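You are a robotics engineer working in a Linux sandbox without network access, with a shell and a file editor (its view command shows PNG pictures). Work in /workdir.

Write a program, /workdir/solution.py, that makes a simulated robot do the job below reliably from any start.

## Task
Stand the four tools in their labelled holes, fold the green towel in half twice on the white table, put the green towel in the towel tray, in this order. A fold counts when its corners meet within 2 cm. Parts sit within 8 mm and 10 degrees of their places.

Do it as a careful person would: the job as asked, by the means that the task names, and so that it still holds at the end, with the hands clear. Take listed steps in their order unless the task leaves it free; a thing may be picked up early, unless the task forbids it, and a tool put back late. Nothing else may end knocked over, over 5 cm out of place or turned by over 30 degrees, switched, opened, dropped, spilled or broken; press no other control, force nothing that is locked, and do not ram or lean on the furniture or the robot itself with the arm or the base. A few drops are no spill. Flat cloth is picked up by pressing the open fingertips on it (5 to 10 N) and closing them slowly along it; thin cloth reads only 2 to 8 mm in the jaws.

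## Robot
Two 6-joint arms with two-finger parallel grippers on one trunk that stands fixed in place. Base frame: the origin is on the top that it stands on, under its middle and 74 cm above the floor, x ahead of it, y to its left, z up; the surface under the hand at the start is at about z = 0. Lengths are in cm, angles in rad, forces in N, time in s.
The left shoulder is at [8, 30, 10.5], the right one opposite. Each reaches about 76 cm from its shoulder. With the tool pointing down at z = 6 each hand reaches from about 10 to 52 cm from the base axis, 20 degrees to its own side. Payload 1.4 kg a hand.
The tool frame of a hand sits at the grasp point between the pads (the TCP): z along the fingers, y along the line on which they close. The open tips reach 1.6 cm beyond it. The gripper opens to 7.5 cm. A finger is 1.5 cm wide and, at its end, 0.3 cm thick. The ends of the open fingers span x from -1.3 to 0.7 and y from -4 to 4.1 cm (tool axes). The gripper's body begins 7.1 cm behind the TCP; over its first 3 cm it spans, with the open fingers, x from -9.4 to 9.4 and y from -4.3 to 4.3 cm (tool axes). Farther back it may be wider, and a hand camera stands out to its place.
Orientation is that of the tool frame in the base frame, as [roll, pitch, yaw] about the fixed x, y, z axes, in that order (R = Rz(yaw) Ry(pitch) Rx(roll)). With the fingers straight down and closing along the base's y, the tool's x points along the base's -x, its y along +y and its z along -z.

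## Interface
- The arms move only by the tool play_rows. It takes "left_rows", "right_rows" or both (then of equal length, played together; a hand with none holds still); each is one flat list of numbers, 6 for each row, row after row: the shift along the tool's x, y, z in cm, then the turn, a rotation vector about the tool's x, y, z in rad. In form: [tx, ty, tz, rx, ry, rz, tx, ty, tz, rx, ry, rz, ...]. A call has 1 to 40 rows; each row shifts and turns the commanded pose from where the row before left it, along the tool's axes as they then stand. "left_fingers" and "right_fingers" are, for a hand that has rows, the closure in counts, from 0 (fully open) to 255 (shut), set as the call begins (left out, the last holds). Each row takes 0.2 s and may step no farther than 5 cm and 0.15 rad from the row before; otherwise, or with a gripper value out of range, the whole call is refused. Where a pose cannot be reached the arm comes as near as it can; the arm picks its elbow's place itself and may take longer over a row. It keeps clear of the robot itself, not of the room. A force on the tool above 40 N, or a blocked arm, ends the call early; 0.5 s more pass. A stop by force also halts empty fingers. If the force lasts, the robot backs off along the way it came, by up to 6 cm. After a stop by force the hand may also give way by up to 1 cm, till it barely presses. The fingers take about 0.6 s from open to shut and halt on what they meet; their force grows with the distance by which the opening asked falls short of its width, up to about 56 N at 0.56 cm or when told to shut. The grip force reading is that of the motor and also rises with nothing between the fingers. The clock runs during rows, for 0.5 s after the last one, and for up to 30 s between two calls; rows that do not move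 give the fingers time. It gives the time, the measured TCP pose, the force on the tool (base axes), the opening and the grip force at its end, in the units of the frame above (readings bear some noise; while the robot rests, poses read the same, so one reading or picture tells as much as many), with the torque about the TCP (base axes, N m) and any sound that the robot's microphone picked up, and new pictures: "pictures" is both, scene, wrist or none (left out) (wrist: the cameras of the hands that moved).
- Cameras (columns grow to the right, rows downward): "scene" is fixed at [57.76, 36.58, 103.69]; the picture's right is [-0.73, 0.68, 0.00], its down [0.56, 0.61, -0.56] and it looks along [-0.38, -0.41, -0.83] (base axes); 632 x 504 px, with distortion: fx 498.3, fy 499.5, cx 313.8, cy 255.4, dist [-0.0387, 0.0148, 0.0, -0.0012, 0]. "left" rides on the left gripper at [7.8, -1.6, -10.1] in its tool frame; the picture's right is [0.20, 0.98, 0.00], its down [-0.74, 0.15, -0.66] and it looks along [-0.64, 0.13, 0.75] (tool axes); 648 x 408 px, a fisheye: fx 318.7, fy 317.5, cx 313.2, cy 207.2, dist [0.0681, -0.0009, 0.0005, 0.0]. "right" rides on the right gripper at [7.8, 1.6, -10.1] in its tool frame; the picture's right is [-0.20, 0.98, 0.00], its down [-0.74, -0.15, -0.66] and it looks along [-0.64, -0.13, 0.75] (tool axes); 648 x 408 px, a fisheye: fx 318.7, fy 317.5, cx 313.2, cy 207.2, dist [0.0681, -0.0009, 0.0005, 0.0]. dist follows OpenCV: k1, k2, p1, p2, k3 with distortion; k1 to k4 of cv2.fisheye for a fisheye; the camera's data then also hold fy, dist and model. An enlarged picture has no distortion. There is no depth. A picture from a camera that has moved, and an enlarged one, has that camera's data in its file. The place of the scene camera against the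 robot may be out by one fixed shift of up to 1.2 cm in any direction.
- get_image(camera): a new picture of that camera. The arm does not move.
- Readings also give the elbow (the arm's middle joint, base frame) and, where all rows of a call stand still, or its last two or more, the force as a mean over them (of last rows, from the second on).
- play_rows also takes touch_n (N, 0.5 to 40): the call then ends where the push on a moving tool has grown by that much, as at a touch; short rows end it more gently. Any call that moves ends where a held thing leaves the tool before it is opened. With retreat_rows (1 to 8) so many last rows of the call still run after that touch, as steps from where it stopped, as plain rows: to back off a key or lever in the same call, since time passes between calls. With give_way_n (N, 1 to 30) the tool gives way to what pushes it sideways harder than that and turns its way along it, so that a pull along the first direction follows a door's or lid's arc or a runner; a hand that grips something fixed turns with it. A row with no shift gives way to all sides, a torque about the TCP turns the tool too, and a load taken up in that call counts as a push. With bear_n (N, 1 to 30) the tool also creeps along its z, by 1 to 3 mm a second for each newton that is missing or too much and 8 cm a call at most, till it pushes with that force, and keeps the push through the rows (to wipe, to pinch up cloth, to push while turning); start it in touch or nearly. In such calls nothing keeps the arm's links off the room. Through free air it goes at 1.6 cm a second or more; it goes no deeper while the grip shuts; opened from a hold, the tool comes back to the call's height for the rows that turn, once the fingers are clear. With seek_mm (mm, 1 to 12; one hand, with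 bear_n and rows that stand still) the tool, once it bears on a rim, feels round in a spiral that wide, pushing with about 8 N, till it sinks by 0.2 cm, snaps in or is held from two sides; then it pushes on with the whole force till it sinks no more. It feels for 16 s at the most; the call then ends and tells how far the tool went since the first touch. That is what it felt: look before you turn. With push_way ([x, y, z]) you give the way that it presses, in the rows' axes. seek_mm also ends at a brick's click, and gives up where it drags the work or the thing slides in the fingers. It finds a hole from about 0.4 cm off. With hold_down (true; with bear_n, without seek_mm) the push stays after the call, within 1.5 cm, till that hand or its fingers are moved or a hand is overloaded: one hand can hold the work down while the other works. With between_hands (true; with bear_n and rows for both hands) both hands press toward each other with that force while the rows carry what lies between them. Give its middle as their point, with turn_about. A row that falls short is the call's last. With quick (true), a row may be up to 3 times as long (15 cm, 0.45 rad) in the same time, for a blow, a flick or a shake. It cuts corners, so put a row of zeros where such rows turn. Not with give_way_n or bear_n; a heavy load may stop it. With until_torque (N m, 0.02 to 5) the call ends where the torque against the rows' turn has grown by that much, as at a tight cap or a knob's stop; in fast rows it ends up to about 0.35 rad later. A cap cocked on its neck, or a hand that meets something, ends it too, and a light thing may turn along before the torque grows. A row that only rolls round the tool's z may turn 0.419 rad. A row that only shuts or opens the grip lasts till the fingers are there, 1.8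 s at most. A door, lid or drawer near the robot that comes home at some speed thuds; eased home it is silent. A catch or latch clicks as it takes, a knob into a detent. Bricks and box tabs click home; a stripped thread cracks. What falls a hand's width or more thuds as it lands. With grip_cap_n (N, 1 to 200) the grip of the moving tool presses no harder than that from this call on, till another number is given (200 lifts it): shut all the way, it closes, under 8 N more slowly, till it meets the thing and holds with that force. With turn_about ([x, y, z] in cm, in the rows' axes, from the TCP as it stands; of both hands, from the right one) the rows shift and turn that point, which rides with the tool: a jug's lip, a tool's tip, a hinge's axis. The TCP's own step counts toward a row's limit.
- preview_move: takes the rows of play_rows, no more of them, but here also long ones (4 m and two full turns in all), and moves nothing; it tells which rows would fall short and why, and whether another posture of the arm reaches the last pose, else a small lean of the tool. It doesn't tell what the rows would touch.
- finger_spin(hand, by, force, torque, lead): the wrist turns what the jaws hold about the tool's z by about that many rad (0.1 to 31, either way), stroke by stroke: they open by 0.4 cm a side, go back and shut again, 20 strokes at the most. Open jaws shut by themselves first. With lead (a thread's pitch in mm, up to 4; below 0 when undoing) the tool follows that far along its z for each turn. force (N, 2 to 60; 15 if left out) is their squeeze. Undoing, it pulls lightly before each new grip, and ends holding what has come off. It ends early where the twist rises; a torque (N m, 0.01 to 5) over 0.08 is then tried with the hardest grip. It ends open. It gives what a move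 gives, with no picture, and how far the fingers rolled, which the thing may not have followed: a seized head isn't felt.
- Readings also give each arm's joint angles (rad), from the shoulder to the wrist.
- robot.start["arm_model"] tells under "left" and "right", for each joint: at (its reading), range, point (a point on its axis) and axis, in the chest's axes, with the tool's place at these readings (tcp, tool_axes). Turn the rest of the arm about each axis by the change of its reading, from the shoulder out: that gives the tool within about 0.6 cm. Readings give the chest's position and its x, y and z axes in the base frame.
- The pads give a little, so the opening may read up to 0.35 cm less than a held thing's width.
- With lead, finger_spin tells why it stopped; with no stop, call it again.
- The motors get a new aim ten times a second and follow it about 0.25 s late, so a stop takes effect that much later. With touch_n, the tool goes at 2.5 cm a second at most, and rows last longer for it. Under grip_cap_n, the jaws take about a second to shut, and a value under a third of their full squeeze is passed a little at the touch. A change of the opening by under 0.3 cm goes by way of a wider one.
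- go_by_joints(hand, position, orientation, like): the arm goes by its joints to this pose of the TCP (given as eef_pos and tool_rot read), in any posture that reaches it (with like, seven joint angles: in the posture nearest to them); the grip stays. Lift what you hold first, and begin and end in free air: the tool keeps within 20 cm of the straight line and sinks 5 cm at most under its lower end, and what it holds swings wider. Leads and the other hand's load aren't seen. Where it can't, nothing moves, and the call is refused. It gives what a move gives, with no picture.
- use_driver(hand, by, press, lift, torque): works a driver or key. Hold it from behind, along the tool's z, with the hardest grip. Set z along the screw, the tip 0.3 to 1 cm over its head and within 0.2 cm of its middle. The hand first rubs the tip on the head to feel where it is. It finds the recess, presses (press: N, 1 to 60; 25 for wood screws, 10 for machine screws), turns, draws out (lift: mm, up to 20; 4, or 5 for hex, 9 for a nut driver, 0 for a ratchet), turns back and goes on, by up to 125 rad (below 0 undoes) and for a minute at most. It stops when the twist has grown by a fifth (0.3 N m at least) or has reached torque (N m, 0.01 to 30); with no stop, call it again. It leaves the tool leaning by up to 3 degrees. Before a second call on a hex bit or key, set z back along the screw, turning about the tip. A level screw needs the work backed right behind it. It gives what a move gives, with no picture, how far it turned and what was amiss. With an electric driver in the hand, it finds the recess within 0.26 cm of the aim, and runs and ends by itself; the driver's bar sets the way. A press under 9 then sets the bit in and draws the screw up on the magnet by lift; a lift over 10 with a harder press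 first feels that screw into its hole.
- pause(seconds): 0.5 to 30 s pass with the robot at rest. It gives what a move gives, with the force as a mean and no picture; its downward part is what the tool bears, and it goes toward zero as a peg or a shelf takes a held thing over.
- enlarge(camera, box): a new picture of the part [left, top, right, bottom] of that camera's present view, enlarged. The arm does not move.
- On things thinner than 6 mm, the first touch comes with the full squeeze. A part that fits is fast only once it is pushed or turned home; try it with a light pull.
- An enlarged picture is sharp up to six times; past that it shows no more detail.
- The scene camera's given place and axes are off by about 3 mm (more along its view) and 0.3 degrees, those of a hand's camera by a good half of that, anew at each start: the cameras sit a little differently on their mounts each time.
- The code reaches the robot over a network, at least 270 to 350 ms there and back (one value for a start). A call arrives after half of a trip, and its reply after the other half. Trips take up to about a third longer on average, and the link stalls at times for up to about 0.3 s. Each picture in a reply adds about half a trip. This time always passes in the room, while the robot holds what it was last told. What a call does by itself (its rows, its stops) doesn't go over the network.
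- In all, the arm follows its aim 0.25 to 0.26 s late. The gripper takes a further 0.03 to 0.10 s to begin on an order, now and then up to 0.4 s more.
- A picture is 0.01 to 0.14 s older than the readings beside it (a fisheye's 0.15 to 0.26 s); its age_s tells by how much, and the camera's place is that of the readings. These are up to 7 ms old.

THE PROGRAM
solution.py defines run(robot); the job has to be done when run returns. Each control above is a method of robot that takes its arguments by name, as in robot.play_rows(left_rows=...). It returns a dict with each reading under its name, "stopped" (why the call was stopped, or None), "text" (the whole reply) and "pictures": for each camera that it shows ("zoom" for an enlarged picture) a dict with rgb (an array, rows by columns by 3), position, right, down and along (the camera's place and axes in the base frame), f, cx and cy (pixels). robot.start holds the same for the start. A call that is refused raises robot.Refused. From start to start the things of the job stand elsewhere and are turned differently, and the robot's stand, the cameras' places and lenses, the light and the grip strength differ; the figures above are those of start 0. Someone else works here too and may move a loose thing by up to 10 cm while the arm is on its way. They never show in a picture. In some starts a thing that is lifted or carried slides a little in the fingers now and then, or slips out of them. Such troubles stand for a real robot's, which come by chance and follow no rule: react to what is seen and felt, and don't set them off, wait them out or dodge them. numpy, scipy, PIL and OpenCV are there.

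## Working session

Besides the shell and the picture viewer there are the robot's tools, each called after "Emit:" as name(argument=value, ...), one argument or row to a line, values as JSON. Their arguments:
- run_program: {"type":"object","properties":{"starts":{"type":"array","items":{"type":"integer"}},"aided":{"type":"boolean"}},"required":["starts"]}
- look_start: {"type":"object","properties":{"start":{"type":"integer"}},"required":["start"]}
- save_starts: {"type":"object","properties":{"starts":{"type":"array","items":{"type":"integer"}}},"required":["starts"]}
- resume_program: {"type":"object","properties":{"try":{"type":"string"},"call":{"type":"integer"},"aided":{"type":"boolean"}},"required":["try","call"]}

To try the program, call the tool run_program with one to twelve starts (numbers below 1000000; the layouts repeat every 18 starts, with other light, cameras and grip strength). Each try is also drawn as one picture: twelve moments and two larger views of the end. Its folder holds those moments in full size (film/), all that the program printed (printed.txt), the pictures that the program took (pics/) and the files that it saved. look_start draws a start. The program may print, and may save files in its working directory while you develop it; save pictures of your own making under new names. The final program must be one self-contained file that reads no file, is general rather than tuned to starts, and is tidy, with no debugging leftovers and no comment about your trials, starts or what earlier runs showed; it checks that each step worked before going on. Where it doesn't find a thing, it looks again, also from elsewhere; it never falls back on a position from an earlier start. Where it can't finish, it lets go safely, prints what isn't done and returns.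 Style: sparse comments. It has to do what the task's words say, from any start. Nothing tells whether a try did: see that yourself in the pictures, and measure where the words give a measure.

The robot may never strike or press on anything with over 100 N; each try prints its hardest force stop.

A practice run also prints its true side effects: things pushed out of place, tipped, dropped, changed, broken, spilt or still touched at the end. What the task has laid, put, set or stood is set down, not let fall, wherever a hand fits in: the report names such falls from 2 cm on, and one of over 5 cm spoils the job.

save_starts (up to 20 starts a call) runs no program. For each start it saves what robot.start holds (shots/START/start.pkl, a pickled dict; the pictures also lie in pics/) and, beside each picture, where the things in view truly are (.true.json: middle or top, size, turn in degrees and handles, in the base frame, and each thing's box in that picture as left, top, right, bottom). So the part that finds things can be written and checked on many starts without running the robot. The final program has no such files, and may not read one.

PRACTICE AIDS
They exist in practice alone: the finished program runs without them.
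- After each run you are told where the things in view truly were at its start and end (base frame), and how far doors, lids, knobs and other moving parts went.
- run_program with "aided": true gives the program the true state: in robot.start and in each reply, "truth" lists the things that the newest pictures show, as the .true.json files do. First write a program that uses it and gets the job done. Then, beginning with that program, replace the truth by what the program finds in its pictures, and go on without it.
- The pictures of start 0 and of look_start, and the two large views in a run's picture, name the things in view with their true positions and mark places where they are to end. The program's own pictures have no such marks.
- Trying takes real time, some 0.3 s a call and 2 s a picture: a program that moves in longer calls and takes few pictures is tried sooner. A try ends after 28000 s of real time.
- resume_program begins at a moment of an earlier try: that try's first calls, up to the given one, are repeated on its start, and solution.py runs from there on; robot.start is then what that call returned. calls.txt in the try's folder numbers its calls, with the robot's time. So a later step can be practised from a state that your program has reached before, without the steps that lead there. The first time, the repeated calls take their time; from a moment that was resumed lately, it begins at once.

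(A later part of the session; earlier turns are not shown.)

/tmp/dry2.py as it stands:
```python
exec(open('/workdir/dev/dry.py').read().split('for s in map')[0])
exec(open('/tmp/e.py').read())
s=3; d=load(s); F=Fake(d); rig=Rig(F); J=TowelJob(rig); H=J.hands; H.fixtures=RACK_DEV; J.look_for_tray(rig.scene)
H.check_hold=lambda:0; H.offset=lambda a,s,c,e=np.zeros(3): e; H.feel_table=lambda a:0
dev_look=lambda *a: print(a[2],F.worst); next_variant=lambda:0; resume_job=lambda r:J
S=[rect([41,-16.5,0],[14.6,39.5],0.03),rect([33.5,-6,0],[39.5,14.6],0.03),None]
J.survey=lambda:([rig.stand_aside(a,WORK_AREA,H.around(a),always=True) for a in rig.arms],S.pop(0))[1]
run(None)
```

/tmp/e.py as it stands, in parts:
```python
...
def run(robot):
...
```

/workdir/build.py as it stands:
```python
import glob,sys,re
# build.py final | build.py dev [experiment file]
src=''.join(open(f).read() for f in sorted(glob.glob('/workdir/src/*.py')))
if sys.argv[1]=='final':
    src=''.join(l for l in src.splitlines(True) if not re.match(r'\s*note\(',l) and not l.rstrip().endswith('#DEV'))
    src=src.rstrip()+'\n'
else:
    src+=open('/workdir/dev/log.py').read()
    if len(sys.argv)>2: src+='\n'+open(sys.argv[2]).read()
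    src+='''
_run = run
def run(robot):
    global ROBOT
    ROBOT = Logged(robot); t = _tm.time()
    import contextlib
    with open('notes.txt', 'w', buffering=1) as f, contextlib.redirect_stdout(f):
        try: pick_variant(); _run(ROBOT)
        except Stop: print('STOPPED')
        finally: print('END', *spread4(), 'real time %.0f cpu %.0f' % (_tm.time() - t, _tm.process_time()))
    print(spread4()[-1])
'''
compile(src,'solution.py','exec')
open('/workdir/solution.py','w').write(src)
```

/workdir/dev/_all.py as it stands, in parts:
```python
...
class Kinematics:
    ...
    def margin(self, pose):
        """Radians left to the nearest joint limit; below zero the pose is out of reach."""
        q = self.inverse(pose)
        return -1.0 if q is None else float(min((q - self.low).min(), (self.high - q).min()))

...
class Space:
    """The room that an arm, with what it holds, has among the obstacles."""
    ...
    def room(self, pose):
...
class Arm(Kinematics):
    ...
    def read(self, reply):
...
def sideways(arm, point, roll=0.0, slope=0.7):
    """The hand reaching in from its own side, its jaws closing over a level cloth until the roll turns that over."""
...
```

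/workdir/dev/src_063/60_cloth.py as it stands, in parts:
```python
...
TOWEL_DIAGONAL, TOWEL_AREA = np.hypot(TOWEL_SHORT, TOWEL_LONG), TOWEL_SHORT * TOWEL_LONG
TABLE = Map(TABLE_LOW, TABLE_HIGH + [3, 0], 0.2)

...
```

```bash
cd /workdir && cat src/00_head.py src/20_arm.py src/24_room.py src/30_rig.py
```

```text
from contextlib import suppress
from itertools import combinations, product, takewhile

import numpy as np
import cv2
from scipy import ndimage
from scipy.optimize import least_squares
from scipy.spatial.distance import cdist
from scipy.spatial.transform import Rotation

UP = np.array([0.0, 0.0, 1.0])


class Failed(Exception):
    pass


def vec(*values):
    return np.array(values, float)


def norm(v):
    return float(np.linalg.norm(v))


def unit(v):
    v = np.asarray(v, float)
    return v / np.maximum(np.linalg.norm(v, axis=-1, keepdims=True), 1e-9)


def at(xy, z):
    return vec(xy[0], xy[1], z)


def heading(angle):
    return vec(np.cos(angle), np.sin(angle), 0)


def bearing(v):
    return float(np.arctan2(v[1], v[0]))


def wrap(angle, period=2 * np.pi):
    return (angle + period / 2) % period - period / 2


def turn(rotvec):
    return cv2.Rodrigues(np.asarray(rotvec, float))[0]


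def rotvec(matrix):
    return Rotation.from_matrix(matrix).as_rotvec()


class Pose:
    def __init__(self, pos, rot):
        self.pos, self.rot = np.array(pos, float), np.array(rot, float)

    def moved(self, shift):
        return Pose(self.pos + shift, self.rot)

    def raised(self, height):
        return self.moved(UP * height)

    def turned(self, rotation, about):
        return Pose(about + rotation @ (self.pos - about), rotation @ self.rot)

    def to_world(self, points):
        return np.asarray(points, float) @ self.rot.T + self.pos

    def to_local(self, points):
        return (np.asarray(points, float) - self.pos) @ self.rot

    def toward(self, other, part):
        swing = turn(part * rotvec(self.rot.T @ other.rot))
        return Pose(self.pos + part * (other.pos - self.pos), self.rot @ swing)

    def angle_to(self, other):
        return float(np.arccos(np.clip((np.sum(self.rot * other.rot) - 1) / 2, -1, 1)))


def pointing(yaw, tilt=0.0):
    """Fingers down and tipped forward by tilt, the hand camera looking along yaw."""
    return turn(UP * yaw) @ turn([0, -tilt, 0]) @ np.diag([-1.0, 1.0, -1.0])


class Kinematics:
    """Joints: base yaw, shoulder, elbow and wrist pitch, wrist yaw, roll."""

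    UPPER_ARM, FOREARM, FOREARM_BEND, WRIST = 26.4, np.hypot(24.5, 6.0), np.arctan2(6.0, 24.5), 7.4
    SHOULDER, STRAIGHTEST_ELBOW, STIFFNESS = vec(2.0, 10.5), -0.8, 8000.0
    WRIST_TO_TCP = vec(4.4, 0.0, 16.63)
    LEVEL_TOOL = np.array([[0.0, 0, 1], [0, 1, 0], [-1, 0, 0]])
    USED = [0, 1, 3, 4, 5, 6]
    ZERO = vec(0, 0, np.pi / 2, 0, np.pi / 2, 0)

    def __init__(self, model):
        self.base = at(model["point"][0], 0.0)
        side = np.sign(model["axis"][0][2])
        self.sign = vec(side, 1, 1, 1, side, side)
        self.low, self.high = np.sort([self.from_reading(end) for end in np.transpose(model["range"])], 0)
        self.low[2] = max(self.low[2], self.STRAIGHTEST_ELBOW)

    def from_reading(self, angles):
        return (np.asarray(angles, float)[self.USED] - self.ZERO) * self.sign

    def chain(self, q):
        """Shoulder, elbow, wrist pitch joint and wrist centre."""
        slopes = [np.pi / 2 - q[1], self.FOREARM_BEND - q[1] - q[2], -q[1] - q[2] - q[3]]
        links = vec(self.UPPER_ARM, self.FOREARM, self.WRIST)[:, None] * np.c_[np.cos(slopes), np.sin(slopes)]
        plane = np.cumsum(np.vstack([self.SHOULDER, links]), 0)
        return self.base + plane[:, :1] * heading(q[0]) + plane[:, 1:] * UP

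    def forward(self, q):
        rot = turn(UP * q[0]) @ turn([0, sum(q[1:4]), 0]) @ turn(-UP * q[4]) @ turn([q[5], 0, 0]) @ self.LEVEL_TOOL
        return Pose(self.chain(q)[-1] + rot @ self.WRIST_TO_TCP, rot)

    def inverse(self, pose):
        wrist = pose.pos - pose.rot @ self.WRIST_TO_TCP - self.base
        yaw = bearing(wrist)
        m = turn(-UP * yaw) @ pose.rot @ self.LEVEL_TOOL.T
        pitch = np.arctan2(-m[2, 0], m[0, 0])
        reach = vec(norm(wrist[:2]), wrist[2]) - self.SHOULDER - self.WRIST * vec(np.cos(pitch), -np.sin(pitch))
        a, b, c = self.UPPER_ARM, self.FOREARM, norm(reach)
        if not 3 < c < a + b:
            return None
        shoulder = np.pi / 2 - bearing(reach) - np.arccos((a * a + c * c - b * b) / (2 * a * c))
        elbow = np.pi / 2 + self.FOREARM_BEND - np.arccos((a * a + b * b - c * c) / (2 * a * b))
        return vec(yaw, shoulder, elbow, pitch - shoulder - elbow, -np.arcsin(np.clip(m[1, 0], -1, 1)),
                   np.arctan2(-m[1, 2], m[1, 1]))

    def margin(self, pose):
        """Radians left to the nearest joint limit; below zero the pose is out of reach."""
        q = self.inverse(pose)
        return -1.0 if q is None else float(min((q - self.low).min(), (self.high - q).min()))

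    def eased(self, pose, spare=0.05, pivot=(0, 0, 0), level=(0, 0, 0)):
        """The pose, tipped outward just enough to be within reach and little along the direction to be kept level."""
        outward = heading(bearing(pose.to_world(-self.WRIST_TO_TCP) - self.base))
        axis = unit(np.cross(outward - 0.6 * (outward @ level) * np.asarray(level), UP))
        for angle in np.arange(0, 1.9, 0.035):
            tipped = pose.turned(turn(axis * angle), pose.to_world(pivot))
            if self.margin(tipped) >= spare:
                return tipped
        return None

    def braced(self, pose, force):
        """What to command so that the soft shoulder and elbow hold the pose while it presses down with this force."""
        q = self.inverse(pose)
        levers = (pose.pos - self.chain(q)[:2]) @ heading(q[0])
        return self.forward(q + np.r_[0, force * levers / self.STIFFNESS, 0, 0, 0])

    def sweep(self, start, goal):
        """Poses along the straight way of the joints, both ends included."""
        count = int(max(norm(goal.pos - start.pos) / 2.0, start.angle_to(goal) / 0.1)) + 2
        return [self.forward(q) for q in np.linspace(self.inverse(start), self.inverse(goal), count)]


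FULL_OPENING = 7.5
TABLE_LOW, TABLE_HIGH = vec(-19, -63.5), vec(50, 35.5)
# Finger plate outline in the tool frame: x, z and thickness.
FINGER = np.array([[0.6, 1.6, 0.3], [-0.9, 1.6, 0.3], [-2.4, 0, 0.6], [-4.2, -2, 1.2], [-6.6, -4, 1.9],
                   [-9.5, -5.3, 2.4], [-9.5, -6.8, 2.4], [0.7, -6.8, 2.4], [0.7, -5.3, 2.4], [0.6, -0.5, 0.7]])
PALM = box_corners([-4.4, 0, -7.3], [5.1, 4.3, 1.1])


def finger_points(opening, side, plate=FINGER):
    x, z, thickness = plate.T
    return np.vstack([np.c_[x, side * (opening / 2 + outer * thickness), z] for outer in (0, 1)])


def hand_balls(arm, opening):
    """Centres and radii of balls that outline the hand, in the tool frame."""
    rim = np.vstack([np.linspace(a, b, 4)[1:] for a, b in zip(FINGER, np.roll(FINGER, 1, 0))])
    plate = np.vstack([rim, [[-1, -1, 0.9], [-1.5, -3, 1.6], [-3.5, -3.5, 1.8], [-2, -5, 2.3], [-5, -5, 2.3]]])
    palm = np.array([[x, y, -7.3] for x in np.linspace(-8.4, -0.4, 5) for y in np.linspace(-3.2, 3.2, 4)])
    camera = vec(8.6, 1.7 * arm.sign[0], -10.7)
    parts = [(finger_points(opening, 1, plate), 0), (finger_points(opening, -1, plate), 0), (palm, 1.1),
             (np.linspace([-4.4, 0, -10], [-4.4, 0, -17], 3), 3.5), (np.linspace([-1, 0, -11.8], camera, 6), 0.6),
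             (camera[None], 1.9)]
    return np.vstack([p for p, _ in parts]), np.concatenate([np.full(len(p), r) for p, r in parts])


def link_balls(arm, joints):
    shoulder, elbow, pitch, wrist = arm.chain(joints)
    motor = wrist + 5.8 * turn(UP * joints[0]) @ turn([0, sum(joints[1:4]), 0]) @ UP
    centres = np.vstack([np.linspace(shoulder, elbow, 6), np.linspace(elbow, pitch, 6)[1:], wrist, motor])
    return centres, vec(4.5, 4, 4, 4, 4, 5.5, 5.5, 5, 4, 4, 4.3, 3.8, 4.5)


def all_balls(arm, pose):
    hand, links = hand_balls(arm, arm.opening), link_balls(arm, arm.inverse(pose))
    return np.vstack([pose.to_world(hand[0]), links[0]]), np.r_[hand[1], links[1]]


def from_segment(points, a, b):
    along = np.clip((points - a) @ (b - a) / max((b - a) @ (b - a), 1e-9), 0, 1)
    return np.linalg.norm(points - a - along[..., None] * (b - a), axis=-1)


def rod(a, b, radius):
    return lambda points: from_segment(points, np.asarray(a, float), np.asarray(b, float)) - radius


def block(pose, corners):
    middle, half = corners.mean(0), np.ptp(corners, axis=0) / 2

    def distance(points):
        out = abs(pose.to_local(points) - middle) - half
        return np.linalg.norm(np.maximum(out, 0), axis=-1) + np.minimum(out.max(-1), 0)
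    return distance


def walls(points):
    return (points[..., :2] - TABLE_LOW).min(-1) + 0.5


def on_table(points, margin=0.0):
    return np.all((points[..., :2] > TABLE_LOW + margin) & (points[..., :2] < TABLE_HIGH - margin), -1)


class Space:
    """The room that an arm, with what it holds, has among the obstacles."""

    def __init__(self, arm, obstacles=(), opening=FULL_OPENING, load=None):
        self.arm = arm
        self.obstacles = [walls, rod([0, 0, 0], [0, 0, 90], 3.0), rod([0, 0, 0], [0, 0, 5], 5.0), *obstacles]
        self.centres, self.radii = hand_balls(arm, opening)
        self.bulky = self.centres[:, 2] < -3
        if load is not None:
            self.centres, self.radii = np.vstack([self.centres, load[0]]), np.r_[self.radii, load[1]]
            self.bulky = np.r_[self.bulky, np.zeros(len(load[1]), bool)]

    def room(self, pose):
        arm = self.arm
        if arm.margin(pose) < 0:
            return -9.0
        hand, joints = pose.to_world(self.centres), arm.inverse(pose)
        links, radii = link_balls(arm, joints)
        points = np.vstack([hand, links])
        outside = np.min([obstacle(points) for obstacle in self.obstacles], 0) - np.r_[self.radii, radii]
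        own = np.minimum(rod(arm.base, arm.base + 10 * UP, 5.0)(hand), rod(*arm.chain(joints)[:2], 5.3)(hand))
        return float(min(outside.min(), 2 * (own - self.radii).min(), (hand[:, 2] - self.radii)[self.bulky].min()))

    def route(self, goal, wanted=2.0):
        """Up, across by the joints and down again, no higher or wider than needed."""
        arm, best = self.arm, (-9.0, None)
        if goal is None or arm.margin(goal) < 0:
            raise Failed(f"out of the {arm.name} hand's reach")
        start = arm.forward(np.clip(arm.joints, arm.low + 0.002, arm.high - 0.002))
        ends = [(end, max(self.room(end), 0.3)) for end in (start, goal)]

        def spare(pose):
            needs = [room + 0.15 * norm((pose.pos - end.pos)[:2]) for end, room in ends]
            return self.room(pose) - min(wanted, *needs)

        def column(end):
            poses = [end] + [arm.eased(end.raised(height)) for height in range(3, 22, 3)]
            return list(takewhile(lambda pose: pose is end or pose is not None and spare(pose) > -0.3, poses))

        rise, fall = column(start), column(goal)
        for up, down, out in sorted(product(range(len(rise)), range(len(fall)), (0, 2, 4, -2)), key=norm):
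            middle = (arm.inverse(rise[up]) + arm.inverse(fall[down])) / 2
            via = arm.forward(middle + 0.1 * out * vec(0, 1, -1, 0, 0, 0))
            if spare(via) < best[0]:
                continue
            across = arm.sweep(rise[up], via)[1:] + arm.sweep(via, fall[down])[1:-1]
            least = min(map(spare, across))
            if least > best[0] + 0.1:
                best = least, rise[1:up + 1] + across + fall[down::-1]
            if least > -0.1:
                break
        note("route", up, down, out, best[0]) if best[0] < -0.1 else 0
        if best[1] is None or min(map(self.room, best[1][1:-1]), default=1) < min(0.1, self.room(start)):
            raise Failed(f"no clear way for the {arm.name} hand")
        return best[1]


class Arm(Kinematics):
    def __init__(self, name, start):
        super().__init__(start["arm_model"][name])
        self.name = name
        self.read(start)

    def read(self, reply):
        if self.name + "_eef_pos" not in reply:
            return
        rot = Rotation.from_euler("xyz", reply[self.name + "_tool_rot"]).as_matrix()
        self.pose = Pose(reply[self.name + "_eef_pos"], rot)
        self.joints = self.from_reading(reply[self.name + "_joint angles"])
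        self.force = np.array(reply.get(self.name + "_mean force", reply[self.name + "_ft_force"]), float)
        self.torque = np.array(reply[self.name + "_torque"], float)
        self.opening = reply[self.name + "_gripper_width"]


class Rig:
    """The robot, with moves given as poses in the base frame."""

    def __init__(self, robot):
        self.robot = robot
        self.left, self.right = Arm("left", robot.start), Arm("right", robot.start)
        self.arms = (self.left, self.right)
        self.scene = View(robot.start["pictures"]["scene"])

    def call(self, control, **arguments):
        reply = getattr(self.robot, control)(**arguments)
        for arm in self.arms:
            arm.read(reply)
        return reply

    def move(self, paths, step=3.0, swing=0.13, jaws=None, rest=0, **options):
        """Plays one list of poses for each moving arm, at most step cm and swing rad a row."""
        poses = {arm: [arm.pose] for arm in paths}
        for goals in zip(*paths.values()):
            legs = [(poses[arm], poses[arm][-1], goal) for arm, goal in zip(paths, goals)]
            count = int(max(max(norm(b.pos - a.pos) / step, a.angle_to(b) / swing) for _, a, b in legs)) + 1
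            for track, a, b in legs:
                track.extend(a.toward(b, (i + 1) / count) for i in range(count))
        rows = {arm: [[*a.to_local(b.pos), *rotvec(a.rot.T @ b.rot)] for a, b in zip(track, track[1:])]
                + [[0.0] * 6] * rest for arm, track in poses.items()}
        for first in range(0, len(next(iter(rows.values()))), 40):
            for arm in paths:
                options[arm.name + "_rows"] = np.round(rows[arm][first:first + 40], 5).ravel().tolist()
                if jaws is not None:
                    opening = jaws[arm] if isinstance(jaws, dict) else jaws
                    options[arm.name + "_fingers"] = int(round(255 * (1 - opening / FULL_OPENING)))
            reply = self.call("play_rows", **options)
            if reply["stopped"]:
                break
        return reply

    def go(self, arm, *poses, **options):
        return self.move({arm: poses}, **options)

    def settle(self, goals, within=0.08, tries=3):
        """Takes up the lag of the soft joints."""
        for _ in range(tries):
            if max(norm(arm.pose.pos - goal.pos) for arm, goal in goals.items()) > within:
                self.move({arm: [goal] for arm, goal in goals.items()})

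    def travel(self, space, goal, **options):
        for _ in range(2):
            reply = self.go(space.arm, *space.route(goal), **options)
            if reply["stopped"]:
                raise Failed(reply["stopped"].split(";")[0])
            if norm(space.arm.pose.pos - goal.pos) < 1.5:
                return
        raise Failed(f"the {space.arm.name} hand did not arrive")

    def hides(self, arm, pose, points):
        """The share of the points that the arm would hide from the scene camera."""
        centres, radii = all_balls(arm, pose)
        return np.mean([(from_segment(centres, point, self.scene.pos) - radii).min() < 1.5 for point in points])

    def stand_aside(self, arm, points, obstacles=(), always=False):
        """Folds the arm up over its base if that shows the scene camera more of the points."""
        space = Space(arm, obstacles, arm.opening)
        folded = [Pose(arm.base + 15 * heading(yaw) + 18 * UP, pointing(yaw, 0.33)) for yaw in np.linspace(-2, 2, 21)]
        poses = [arm.pose] * (not always) + [pose for pose in folded if space.room(pose) > 2
                                             and not (always and abs(pose.pos[1]) < abs(arm.base[1]) - 1)]
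        goal = min(poses, key=lambda pose: self.hides(arm, pose, points) + 0.0003 * norm(pose.pos - arm.pose.pos),
                   default=arm.pose)
        if norm(goal.pos - arm.pose.pos) > 1.5:
            self.travel(space, goal, step=4.0)

    def hand_view(self, arm):
        view = View(self.call("get_image", camera=arm.name)["pictures"][arm.name])
        view.blind = grown(hand_outline(view, arm), 5)
        return view

    def scene_view(self):
        return self.from_scene(self.call("get_image", camera="scene")["pictures"]["scene"])

    def zoom(self, points):
        """An enlarged scene picture that holds these points."""
        pixels = np.clip(self.scene.project(points), 0, self.scene.size - 1)
        box = [*np.floor(pixels.min(0)), *np.ceil(pixels.max(0))]
        return self.from_scene(self.call("enlarge", camera="scene", box=[int(v) for v in box])["pictures"]["zoom"])

    def from_scene(self, picture):
        view = View(picture)
        view.pos, view.rot = self.scene.pos, self.scene.rot
        hidden = np.zeros(view.blind.shape, np.uint8)
        for arm in self.arms:
            hidden |= grown(hand_outline(view, arm), view.scale(arm.pose.pos))
            for centre, radius in zip(*all_balls(arm, arm.pose)):
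                pixel = np.clip(view.project(centre), -9000, 9000).astype(int)
                cv2.circle(hidden, pixel.tolist(), int((radius + 1) * view.scale(centre)), 1, -1)
        view.blind = hidden > 0
        return view

    def calibrate_scene(self):
        """Corrects the scene camera's place by the arms' drilled base plates."""
        view = self.scene_view()
        sightings = [(arm.base, plate_pixel(view, arm.base)) for arm in self.arms]
        pos, rot = view.pos, view.rot

        def errors(x):
            view.pos, view.rot = pos + 0.7 * x[:3], turn(0.004 * x[3:]) @ rot
            return np.concatenate([x] + [(view.project(base) - seen) / 0.4 for base, seen in sightings
                                         if seen is not None])
        errors(least_squares(errors, np.zeros(6)).x)
        note("scene shift", view.pos - pos, [s is not None for _, s in sightings])
        self.scene = view


def hand_outline(view, arm):
    parts = [finger_points(arm.opening, 1), finger_points(arm.opening, -1), PALM]
    return np.any([view.covered_by(arm.pose.to_world(part)) for part in parts], 0)


def plate_pixel(view, base):
    def band(image):
        image = image.astype(np.float32)
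        return cv2.GaussianBlur(image, (0, 0), 1.5) - cv2.GaussianBlur(image, (0, 0), 4)

    area, slack = Map(base - [8, 14.5, 0], base + [8, 14.5, 0], 0.1), 30
    x, y = np.moveaxis(abs(area.xy - base[:2]), -1, 0)
    light = (x > 3.5) | (y > 10) | (np.hypot(x - 2, abs(y - 7) - 2) < 0.3)
    pattern = (band(light) * (y > 4.3))[slack:-slack, slack:-slack]
    inside = shrunk(area.picture(view, image=np.ones(view.rgb.shape[:2], np.uint8)), 8)
    seen = np.clip(band(np.log(area.picture(view).mean(2) + 10)), -0.2, 0.2) * inside
    _, score, _, (column, row) = cv2.minMaxLoc(cv2.matchTemplate(seen, pattern, cv2.TM_CCORR) / (pattern ** 2).sum())
    return view.project(base + vec(row - slack, column - slack, 0) * area.cell) if score > 0.15 else None
```

```bash
cd /workdir && cat dev/dry.py | head -40; cat dev/x.py dev/e32.py > /tmp/e.py; python3 build.py dev /tmp/e.py; cat > /tmp/dry3.py <<'E'
src=open('/tmp/dry2.py').read().replace('run(None)','')
exec(src)
old=H.wield
def w(stations, step=1.5, **o):
    for st in stations:
        pts,*t=st
        for arm in rig.arms:
            p=sideways(arm,pts[arm],*t)
            print(arm.name, np.round(pts[arm],1), t, 'room %.2f margin %.2f tilt %.2f'%(Space(arm,H.fixtures,arm.opening).room(p), arm.margin(p), 0), 'z', np.round(p.rot[:,2],2))
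    try: old(stations,step,**o)
    except Failed as e: print('FAILED',e)
H.wield=w
run(None)
E
python3 /tmp/dry3.py 2>&1 | tail -50
```

```text
exec(open('/workdir/dev/lib.py').read())
exec(open('/workdir/dev/log.py').read().replace("_note = note","_note = lambda *a: None"))
def rect(c,size,ang=0):
    l=Pose(c,turn(UP*ang)).to_local(TABLE.points()); return Shape(rig.scene,(abs(l[:,:2])<np.array(size)/2).all(1).reshape(TABLE.xy.shape[:2]))
EMPTY=-1
def note(*a): pass
for s in map(int,sys.argv[1:]):
    d=load(s); F=Fake(d); rig=Rig(F); J=TowelJob(rig); H=J.hands; H.fixtures=RACK_DEV; t=truth(s)["tray"]; J.tray=Pose(at(t["top"],0),turn(UP*wrap(np.radians(t["yaw"]-90),np.pi))); J.look_for_tray(rig.scene)
    H.check_hold=lambda:0; H.level_fingers=lambda a:0; H.offset=lambda *a: np.zeros(3)
    L,R=rig.arms
    def aside():
        for a in rig.arms: rig.stand_aside(a,WORK_AREA,H.around(a),always=True)
    class V: pass
    def hv(a):
        v=V(); v.pos=a.pose.to_world([7.8,-1.6,-10.1]); return v
    rig.hand_view=hv
    lowest_ray=lambda v,p:(T-v.pos)/norm((T-v.pos)[:2])
    def attempt(name,f):
        aside(); F.worst=9; F.rows=0
        try: r=f()
        except Failed as e: r=e; H.let_go()
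        print(s,name,r,round(F.worst,2),F.rows,end=' | ')
    def crown(k):
        al,w,e=heading(-1.27),heading(0.2),vec(16,1,0); a=e-1.5*al; b=e+46*al; c=a+k*al+23*heading(.3)
        m=np.zeros(TABLE.xy.shape[:2],np.uint8); cv2.fillConvexPoly(m,TABLE.cells(np.array([a,b,c]))[:,::-1].astype(np.int32),1); return Shape(rig.scene,m>0)
    for off in ([(-8,-3,-45),(7,3,-46),(-3,7,-47),(0,-3,-28)] if s==int(sys.argv[1]) else []):
        T=HOIST+off; J.close_up=lambda sp: crown(16.3 if off[0]<0 else 31.7); attempt('diag',lambda:J.unravel(rect([27,-10,0],[12,20])))
    J.tries=[1]*6
    J.close_up=lambda sp: rect([30,-19,0],[28,39],0.03)
    attempt('once',lambda:J.fold_once(rect([31,-19,0],[19,39],0.05)))
    attempt('smooth',lambda:J.smooth(rect([30,-17,0],[22,39],0.3)))
    attempt('twice',lambda:J.fold_twice(rect([37,-19,0],[14.6,39.5],0.03)))
    J.survey=lambda:(aside(),rect(J.tray.pos-27*J.tray.rot[:,1],[15,20],wrap(bearing(J.tray.rot[:,0]),np.pi/2)))[1]
    attempt('put',lambda:J.put_away(rect([37,-25,0],[15,20],0.05))); print()
around 0.006965528131120502
clamped 0.006965528131120502
left [28.8 -1.3  2. ] [0.1] room 3.95 margin 0.73 tilt 0.00 z [ 0.1  -0.76 -0.64]
right [ 25.9 -11.    2. ] [0.1] room 3.95 margin 0.52 tilt 0.00 z [ 0.1   0.76 -0.64]
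left [27.8 -1.3 10. ] [0.7, 0.55] room 10.60 margin 0.78 tilt 0.00 z [ 0.1  -0.85 -0.52]
right [ 24.9 -11.   10. ] [0.7, 0.55] room 6.63 margin 0.60 tilt 0.00 z [ 0.1   0.85 -0.52]
left [15.8 -1.3 16. ] [1.5, 0.45] room 8.47 margin 0.61 tilt 0.00 z [ 0.1  -0.9  -0.43]
right [ 12.9 -11.   16. ] [1.5, 0.45] room -4.37 margin 0.40 tilt 0.00 z [ 0.1   0.9  -0.43]
left [ 7.8 -1.3 11. ] [2.2, 0.65] room -2.67 margin 0.56 tilt 0.00 z [ 0.1  -0.79 -0.6 ]
right [  4.9 -11.   11. ] [2.2, 0.65] room -6.21 margin 0.46 tilt 0.00 z [ 0.1   0.79 -0.6 ]
FAILED no clear way for the hands
top 0.006965528131120502
left [24.7 -1.6  3. ] [2.6, 0.8] room 5.48 margin 0.53 tilt 0.00 z [ 0.1  -0.69 -0.71]
right [ 25.  -11.3   3. ] [2.6, 0.8] room 5.48 margin 0.21 tilt 0.00 z [ 0.1   0.69 -0.71]
left [24.2 -1.6  1.5] [2.6, 0.8] room 3.98 margin 0.49 tilt 0.00 z [ 0.1  -0.69 -0.71]
right [ 24.5 -11.3   1.5] [2.6, 0.8] room 3.98 margin 0.23 tilt 0.00 z [ 0.1   0.69 -0.71]
short 0.006965528131120502
left [21.2 -1.7  0.8] [2.6, 0.8] room 3.28 margin 0.42 tilt 0.00 z [ 0.1  -0.69 -0.71]
right [ 21.5 -11.4   0.8] [2.6, 0.8] room 3.28 margin 0.15 tilt 0.00 z [ 0.1   0.69 -0.71]
left [21.2 -1.7  0.8] [2.6, 0.8] room 3.28 margin 0.42 tilt 0.00 z [ 0.1  -0.69 -0.71]
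right [ 21.5 -11.4   0.8] [2.6, 0.8] room 3.28 margin 0.15 tilt 0.00 z [ 0.1   0.69 -0.71]
low 0.006965528131120502
opened 0.006965528131120502
```

```bash
cd /workdir && sed -i 's/TABLE = Map(TABLE_LOW, TABLE_HIGH + \[3, 0\], 0.2)/TABLE = Map(TABLE_LOW, TABLE_HIGH + [7, 0], 0.2)/' src/60_cloth.py && python3 build.py dev /tmp/e.py && python3 /tmp/dry3.py 2>&1 | tail -50; echo "v=1" > dev/queue.txt
```

```text
around 0.006965528131120502
clamped 0.006965528131120502
left [51.5 -0.6  2. ] [0.1] room 3.95 margin 0.35 tilt 0.00 z [ 0.1  -0.76 -0.64]
right [ 51.8 -10.3   2. ] [0.1] room 3.95 margin 0.40 tilt 0.00 z [ 0.1   0.76 -0.64]
left [50.5 -0.6 10. ] [0.7, 0.55] room 10.60 margin 0.40 tilt 0.00 z [ 0.1  -0.85 -0.52]
right [ 50.8 -10.3  10. ] [0.7, 0.55] room 5.73 margin 0.41 tilt 0.00 z [ 0.1   0.85 -0.52]
left [38.5 -0.6 16. ] [1.5, 0.45] room 11.89 margin 0.69 tilt 0.00 z [ 0.1  -0.9  -0.43]
right [ 38.8 -10.3  16. ] [1.5, 0.45] room 6.53 margin 0.49 tilt 0.00 z [ 0.1   0.9  -0.43]
left [30.5 -0.6 11. ] [2.2, 0.65] room 10.52 margin 0.82 tilt 0.00 z [ 0.1  -0.79 -0.6 ]
right [ 30.8 -10.3  11. ] [2.2, 0.65] room 6.89 margin 0.51 tilt 0.00 z [ 0.1   0.79 -0.6 ]
top 0.006965528131120502
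left [24.7 -1.6  3. ] [2.6, 0.8] room 5.48 margin 0.53 tilt 0.00 z [ 0.1  -0.69 -0.71]
right [ 25.  -11.3   3. ] [2.6, 0.8] room 5.48 margin 0.21 tilt 0.00 z [ 0.1   0.69 -0.71]
left [24.2 -1.6  1.5] [2.6, 0.8] room 3.98 margin 0.49 tilt 0.00 z [ 0.1  -0.69 -0.71]
right [ 24.5 -11.3   1.5] [2.6, 0.8] room 3.98 margin 0.23 tilt 0.00 z [ 0.1   0.69 -0.71]
short 0.006965528131120502
left [21.2 -1.7  0.8] [2.6, 0.8] room 3.28 margin 0.42 tilt 0.00 z [ 0.1  -0.69 -0.71]
right [ 21.5 -11.4   0.8] [2.6, 0.8] room 3.28 margin 0.15 tilt 0.00 z [ 0.1   0.69 -0.71]
left [21.2 -1.7  0.8] [2.6, 0.8] room 3.28 margin 0.42 tilt 0.00 z [ 0.1  -0.69 -0.71]
right [ 21.5 -11.4   0.8] [2.6, 0.8] room 3.28 margin 0.15 tilt 0.00 z [ 0.1   0.69 -0.71]
low 0.006965528131120502
opened 0.006965528131120502
```

Emit:
resume_program(
  try="057_start39",
  call=328,
  aided=true,
)

```text
start 39: the program ran to its end; ended at 815 s after 71 calls; force stops 0; side effects: none; picture: runs/064_start39/film.png
truly, at the start (base frame, cm): plate cleaner bottle middle [37.3, -34.4, 5.8], turned 69.0 degrees; bed glue tube middle [30.6, -31.3, 4.6], turned 106.0 degrees; nozzle needle tube middle [33.7, -40.3, 3.7], turned 119.0 degrees; nozzle brush middle [27.8, -55.7, 1.0], turned -99.0 degrees; green towel middle [26.6, -9.2, 1.6], its own corners [[21.3, -13.7, 0.1], [30.3, -19.5, 1.0], [28.5, 3.7, 0.1], [23.9, 1.1, 0.1]], 24% lying open; white table top [15.5, -14.0, 0.0], turned -90.0 degrees; tray top [28.2, 20.7, 0.4], turned 83.0 degrees; towel tray middle [28.2, 20.7, 1.3], turned 83.0 degrees; red motor plug middle [35.3, 43.8, 0.6], turned -180.0 degrees; blue motor plug middle [40.0, 48.8, 0.6], turned -180.0 degrees; green motor plug middle [25.9, 44.8, 0.6],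 turned -180.0 degrees; yellow motor plug middle [30.6, 49.8, 0.6], turned -180.0 degrees
truly, at the end (base frame, cm): plate cleaner bottle middle [15.6, -53.4, 6.2], turned 8.0 degrees; bed glue tube middle [15.5, -48.5, 5.0], turned 46.0 degrees; nozzle needle tube middle [15.5, -43.9, 4.1], turned 79.0 degrees; nozzle brush middle [15.5, -39.2, 6.9], turned -19.0 degrees; green towel middle [24.1, -5.2, 0.5], its own corners [[17.2, -14.1, 0.1], [17.2, -14.1, 1.1], [13.8, -10.5, 0.4], [13.5, -10.2, 1.5]], 27% lying open; white table top [15.5, -14.0, 0.0], turned -90.0 degrees; tray top [28.2, 20.7, 0.4], turned 83.0 degrees; towel tray middle [28.2, 20.7, 1.3], turned 83.0 degrees; green motor plug middle [25.9, 44.8, 0.6], turned -180.0 degrees; red motor plug middle [35.3, 43.8, 0.6], turned -180.0 degrees; yellow motor plug middle [30.6, 49.8, 0.6], turned -180.0 degrees; blue motor plug middle [40.0, 48.8, 0.6], turned -180.0 degrees; wiring chart middle [-3.4, 66.0, 13.3], turned 90.0 degrees
max 5.4 5.6
```

```bash
cd /workdir && cat runs/064_start39/notes.txt | cut -c1-260; ls runs/064_start39/pics; cat dev/lm.py dev/tp.py
```

```text
VARIANT {}
VARIANT {'v': 1}
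[4 677s] scene shift [-0.   -0.47  0.61] [True, True]
[6 677s] start [[49.2, -37.8, 0.1], [49.3, -37.7, 1.3], [47.3, 1.5, 0.8], [47.4, 1.9, 0.1]]
[9 695s] match [ 0.  -0.2] 0.974
[10 695s] match [0.5 0. ] 0.941
[15 714s] shoved [(([42.19, -7.22,  0.54]), ([-2.8,  0.4,  6.8]), 0.265), (([21.35, -6.55,  0.6 ]), ([-0.9, -2.8,  6.8]), 0.344)] [[13.4, -14.1, 0.1], [13.4, -14.1, 1.2], [51.8, -14.3, 0.2], [52.1, -14.2, -0.4]]
   ! 17 None ['left hand out of reach, approached as far as the arm can: row 4 (row 4: the arm would meet the other arm; short by 0.4 cm and 0.105 rad)', 'right hand out of reach, approached as far as the arm can: row 4 (row 4: the arm would meet the other arm
[21 727s] turned [39.56 14.89  0.  ] [32.58 -6.79  0.  ] 0.013 [[13.4, -14.1, 0.1], [13.4, -14.1, 1.2], [52.1, -13.6, -0.1], [52.3, -13.6, -0.7]]
[25 739s] match [ 0.1 -0.3] 0.933
[25 739s] felt left [ 0.1  -0.3   0.32] [0.23 0.85 2.88]
[30 749s] match [-0.8  0.2] 0.951
[30 749s] felt right [-0.8   0.2   0.37] [ 0.43 -1.36  3.19]
[38 758s] around [[51.5, -1.4, -0.8], [51.3, -8.9, -2.0]] [[15.0, -14.7, 0.1], [15.1, -14.7, 1.2], [52.5, -11.9, -2.2], [52.5, -11.8, -2.4]]
[40 766s] gripped [0.28, 0.2] [[15.9, -14.7, 0.1], [16.0, -14.7, 1.2], [52.6, -10.4, -0.7], [52.4, -10.1, -1.1]]
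[43 766s] clamped [[51.1, -2.2, 0.0], [51.4, -8.4, -2.0]] [[15.9, -14.7, 0.1], [16.0, -14.7, 1.2], [52.6, -10.4, -0.7], [52.4, -10.1, -1.1]]
[43 766s] grips [([2.89, 1.27, 0.  ]), ([5.12, 0.17, 0.  ])]
[47 774s] top [[29.2, -2.7, 12.0], [29.5, -7.6, 10.5]] [[17.2, -15.1, 0.1], [17.3, -15.1, 1.2], [29.2, -9.0, 12.3], [29.2, -8.5, 12.0]]
[48 774s] match [-4.  -1.3] 0.76
[49 774s] match [-4.   0.2] 0.754
[49 774s] offsets [([6., 0., 0.]), ([6., 0., 0.])]
[52 782s] match [-3.5 -0.1] 0.806
[52 782s] felt 1.347 [ 2.5 -0.1  0. ] [-0.31 -2.22  2.5 ]
[55 786s] match [-3.6 -0.4] 0.882
[55 786s] felt 0.802 [ 2.4 -0.4  0. ] [-0.52  1.43  3.52]
[57 788s] short [] [[17.6, -14.8, 0.1], [17.6, -14.7, 1.2], [21.6, -10.4, 3.6], [21.6, -9.9, 3.2]]
[62 792s] low [[16.6, -3.2, 3.1], [15.6, -9.2, 2.3]] [[17.5, -14.8, 0.1], [17.6, -14.8, 1.2], [15.2, -10.7, 3.8], [15.2, -10.2, 3.4]]
[62 792s] [([-0.9, -6.8,  0.6]), ([1. , 5.3, 1.5])]
[66 796s] opened [[16.5, -1.1, 1.6], [15.5, -10.6, 1.1]] [[17.2, -14.2, 0.1], [17.2, -14.1, 1.0], [15.8, -11.5, 0.8], [18.9, -10.9, 2.8]]
   ! 67 None ["right hand out of reach, approached as far as the arm can: row 6 (row 6: the arm would meet the robot's body; short by 0.6 cm and 0.0 rad)"]
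[71 812s] laid [[17.2, -14.1, 0.1], [17.2, -14.1, 1.1], [13.8, -10.5, 0.4], [13.5, -10.2, 1.5]] rel [[1.8, -1.9, -0.7], [1.8, -1.9, 0.3], [-1.6, 1.7, -0.4], [-1.9, 2.0, 0.7]] max 5.4 5.6
END rel [[1.8, -1.9, -0.7], [1.8, -1.9, 0.3], [-1.6, 1.7, -0.4], [-1.9, 2.0, 0.7]] max 5.4 5.6 real time 206 cpu 10
378_scene.json
378_scene.png
381_scene.json
381_scene.png
382_scene.json
382_scene.png
383_zoom.json
383_zoom.png
386_left.json
386_left.png
387_right.json
387_right.png
398_scene.json
398_scene.png
399_zoom.json
399_zoom.png
403_left.json
403_left.png
408_right.json
408_right.png
414_left.json
414_left.png
415_right.json
415_right.png
416_zoom.json
416_zoom.png
419_left.json
419_left.png
421_right.json
421_right.png
422_zoom.json
422_zoom.png
424_left.json
424_left.png
425_right.json
425_right.png
426_zoom.json
426_zoom.png
427_left.json
427_left.png
428_right.json
428_right.png
431_left.json
431_left.png
434_right.json
434_right.png
436_zoom.json
436_zoom.png
439_left.json
439_left.png
440_right.json
440_right.png
441_zoom.json
441_zoom.png
443_left.json
443_left.png
444_right.json
444_right.png
445_zoom.json
445_zoom.png
450_scene.json
450_scene.png
451_zoom.json
451_zoom.png
# lm.py run start cols size n1 n2 ... : montage of logged pictures (log call numbers), cropped round the green; n:cam picks the camera
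import sys,cv2,numpy as np,pickle
def pics(run,start):
    out={}
    with open('/workdir/runs/%03d_start%d/log.pkl'%(run,start),'rb') as f:
        while True:
            try: e=pickle.load(f)
            except Exception: break
            if e[3]['pictures']: out[e[0]]=list(e[3]['pictures'].values())[0]['rgb']
    return out
cols,size=int(sys.argv[1]),int(sys.argv[2]); ims=[]; full=False
for a in sys.argv[3:]:
    if a=='full': full=True; continue
    if a=='crop': full=False; continue
    if '_' in a: run,start=map(int,a.split('_')); P=pics(run,start); continue
    n=max(k for k in P if k<=int(a))
    im=cv2.imdecode(P[n],1)[:,:,::-1].copy(); h=cv2.cvtColor(im,cv2.COLOR_BGR2HSV)
    m=cv2.morphologyEx(((h[...,0]>38)&(h[...,0]<70)&(h[...,1]>80)&(h[...,2]>25)).astype(np.uint8),cv2.MORPH_OPEN,np.ones((9,9)))
    if m.any():
        k,lab,st,_=cv2.connectedComponentsWithStats(cv2.dilate(m,np.ones((15,15)))); m=(lab==1+np.argmax(st[1:,4])).astype(np.uint8)
    x,y,w,hh=cv2.boundingRect(m) if m.any() and not full else (20,20,im.shape[1]-40,im.shape[0]-40)
    W=max(w+40,int((hh+40)*4/3)); s=size/W
    o=cv2.warpAffine(cv2.GaussianBlur(im,(0,0),0.45/s) if s<0.8 else im,np.float32([[s,0,size/2-s*(x+w/2)],[0,s,size*3/8-s*(y+hh/2)]]),(size,size*3//4),flags=cv2.INTER_CUBIC)
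    cv2.putText(o,'%d:%d'%(start,n),(4,14),0,0.45,(0,0,255),1); ims.append(o)
while len(ims)%cols: ims.append(np.zeros_like(ims[0]))
cv2.imwrite('/workdir/v/m.png',np.vstack([np.hstack(ims[i:i+cols]) for i in range(0,len(ims),cols)]))
# tp.py cols RUN_START n[l|r] ... : crops round the fingertips of the last hand picture up to call n
exec(open('/workdir/dev/lib.py').read())
cols=int(sys.argv[1]); ims=[]; W,H=130,95; Z=1.25
for a in sys.argv[2:]:
    if a=='wide': W,H,Z=200,146,0.8; continue
    if '_' in a: run,s=map(int,a.split('_')); L=readlog((run,s),False); continue
    side={'l':'left','r':'right'}[a[-1]]; n=int(a[:-1])
    while side not in L[n][3]['pictures']: n-=1
    p=dict(L[n][3]['pictures'][side]); p['rgb']=cv2.imdecode(p['rgb'],1); v=View(p); m=n
    while side+'_eef_pos' not in L[m][3]: m-=1
    arm=Arm(side,L[0][3]); arm.read(L[m][3]); c=v.project(tip_of(arm))
    im=cv2.getRectSubPix(v.rgb,(2*W,2*H),(float(c[0]),float(c[1])-10)); im=np.clip(255*(im/np.percentile(im,97)*0.9)**0.7,0,255).astype(np.uint8)
    ims.append(label(cv2.resize(im,(325,237),interpolation=cv2.INTER_CUBIC),'%d:%d%s'%(s,n,a[-1])))
save('m',tile(ims,cols))
```

View /workdir/runs/064_start39/film.png

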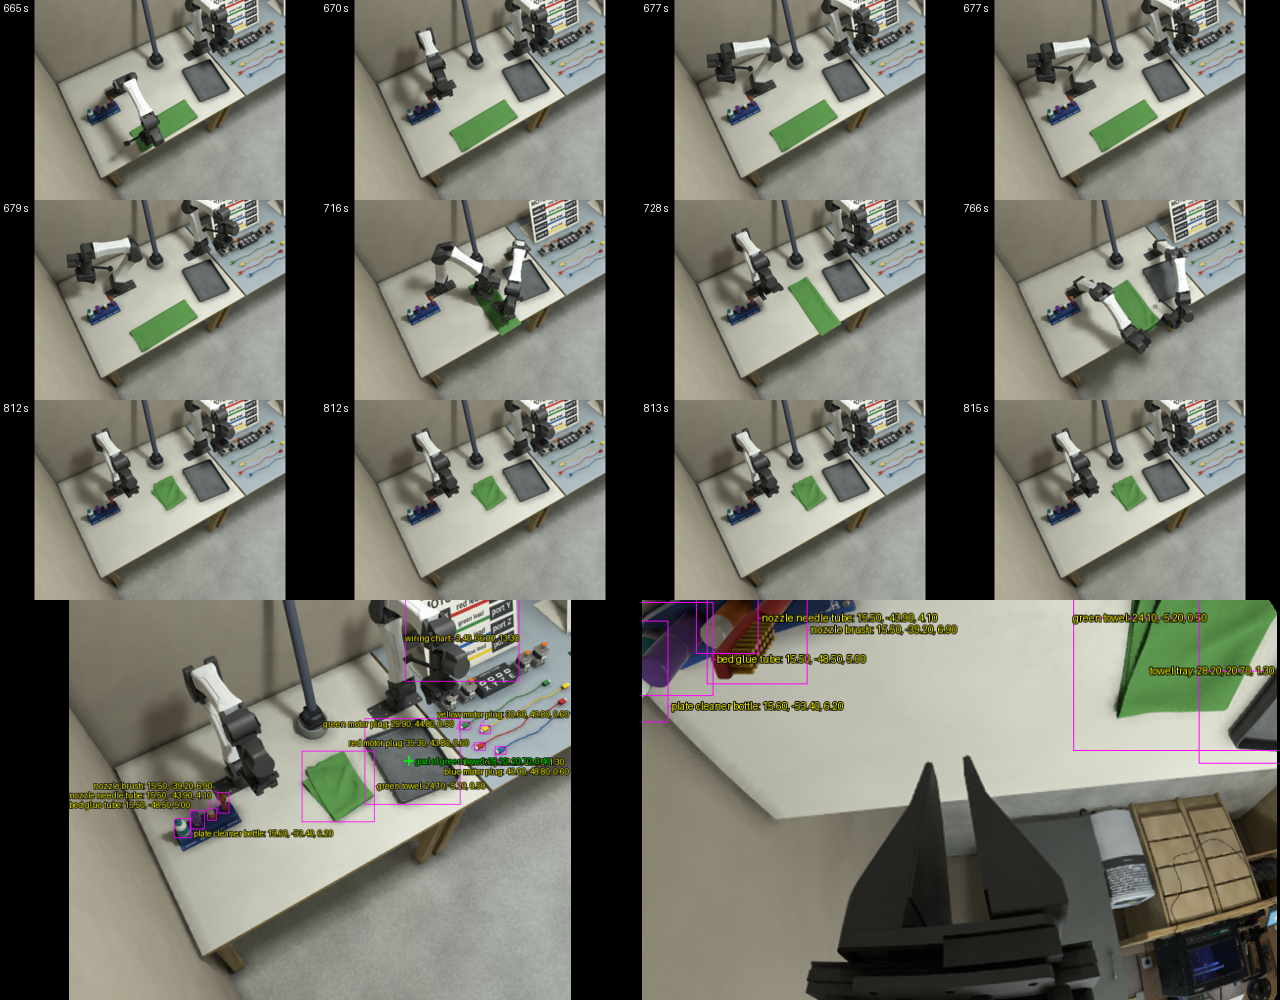

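```bash
cd /workdir && python3 dev/lm.py 3 430 full 064_39 36 37 38 41 42 43 45 46 47 60 61 62
```

```text
(no output)
```

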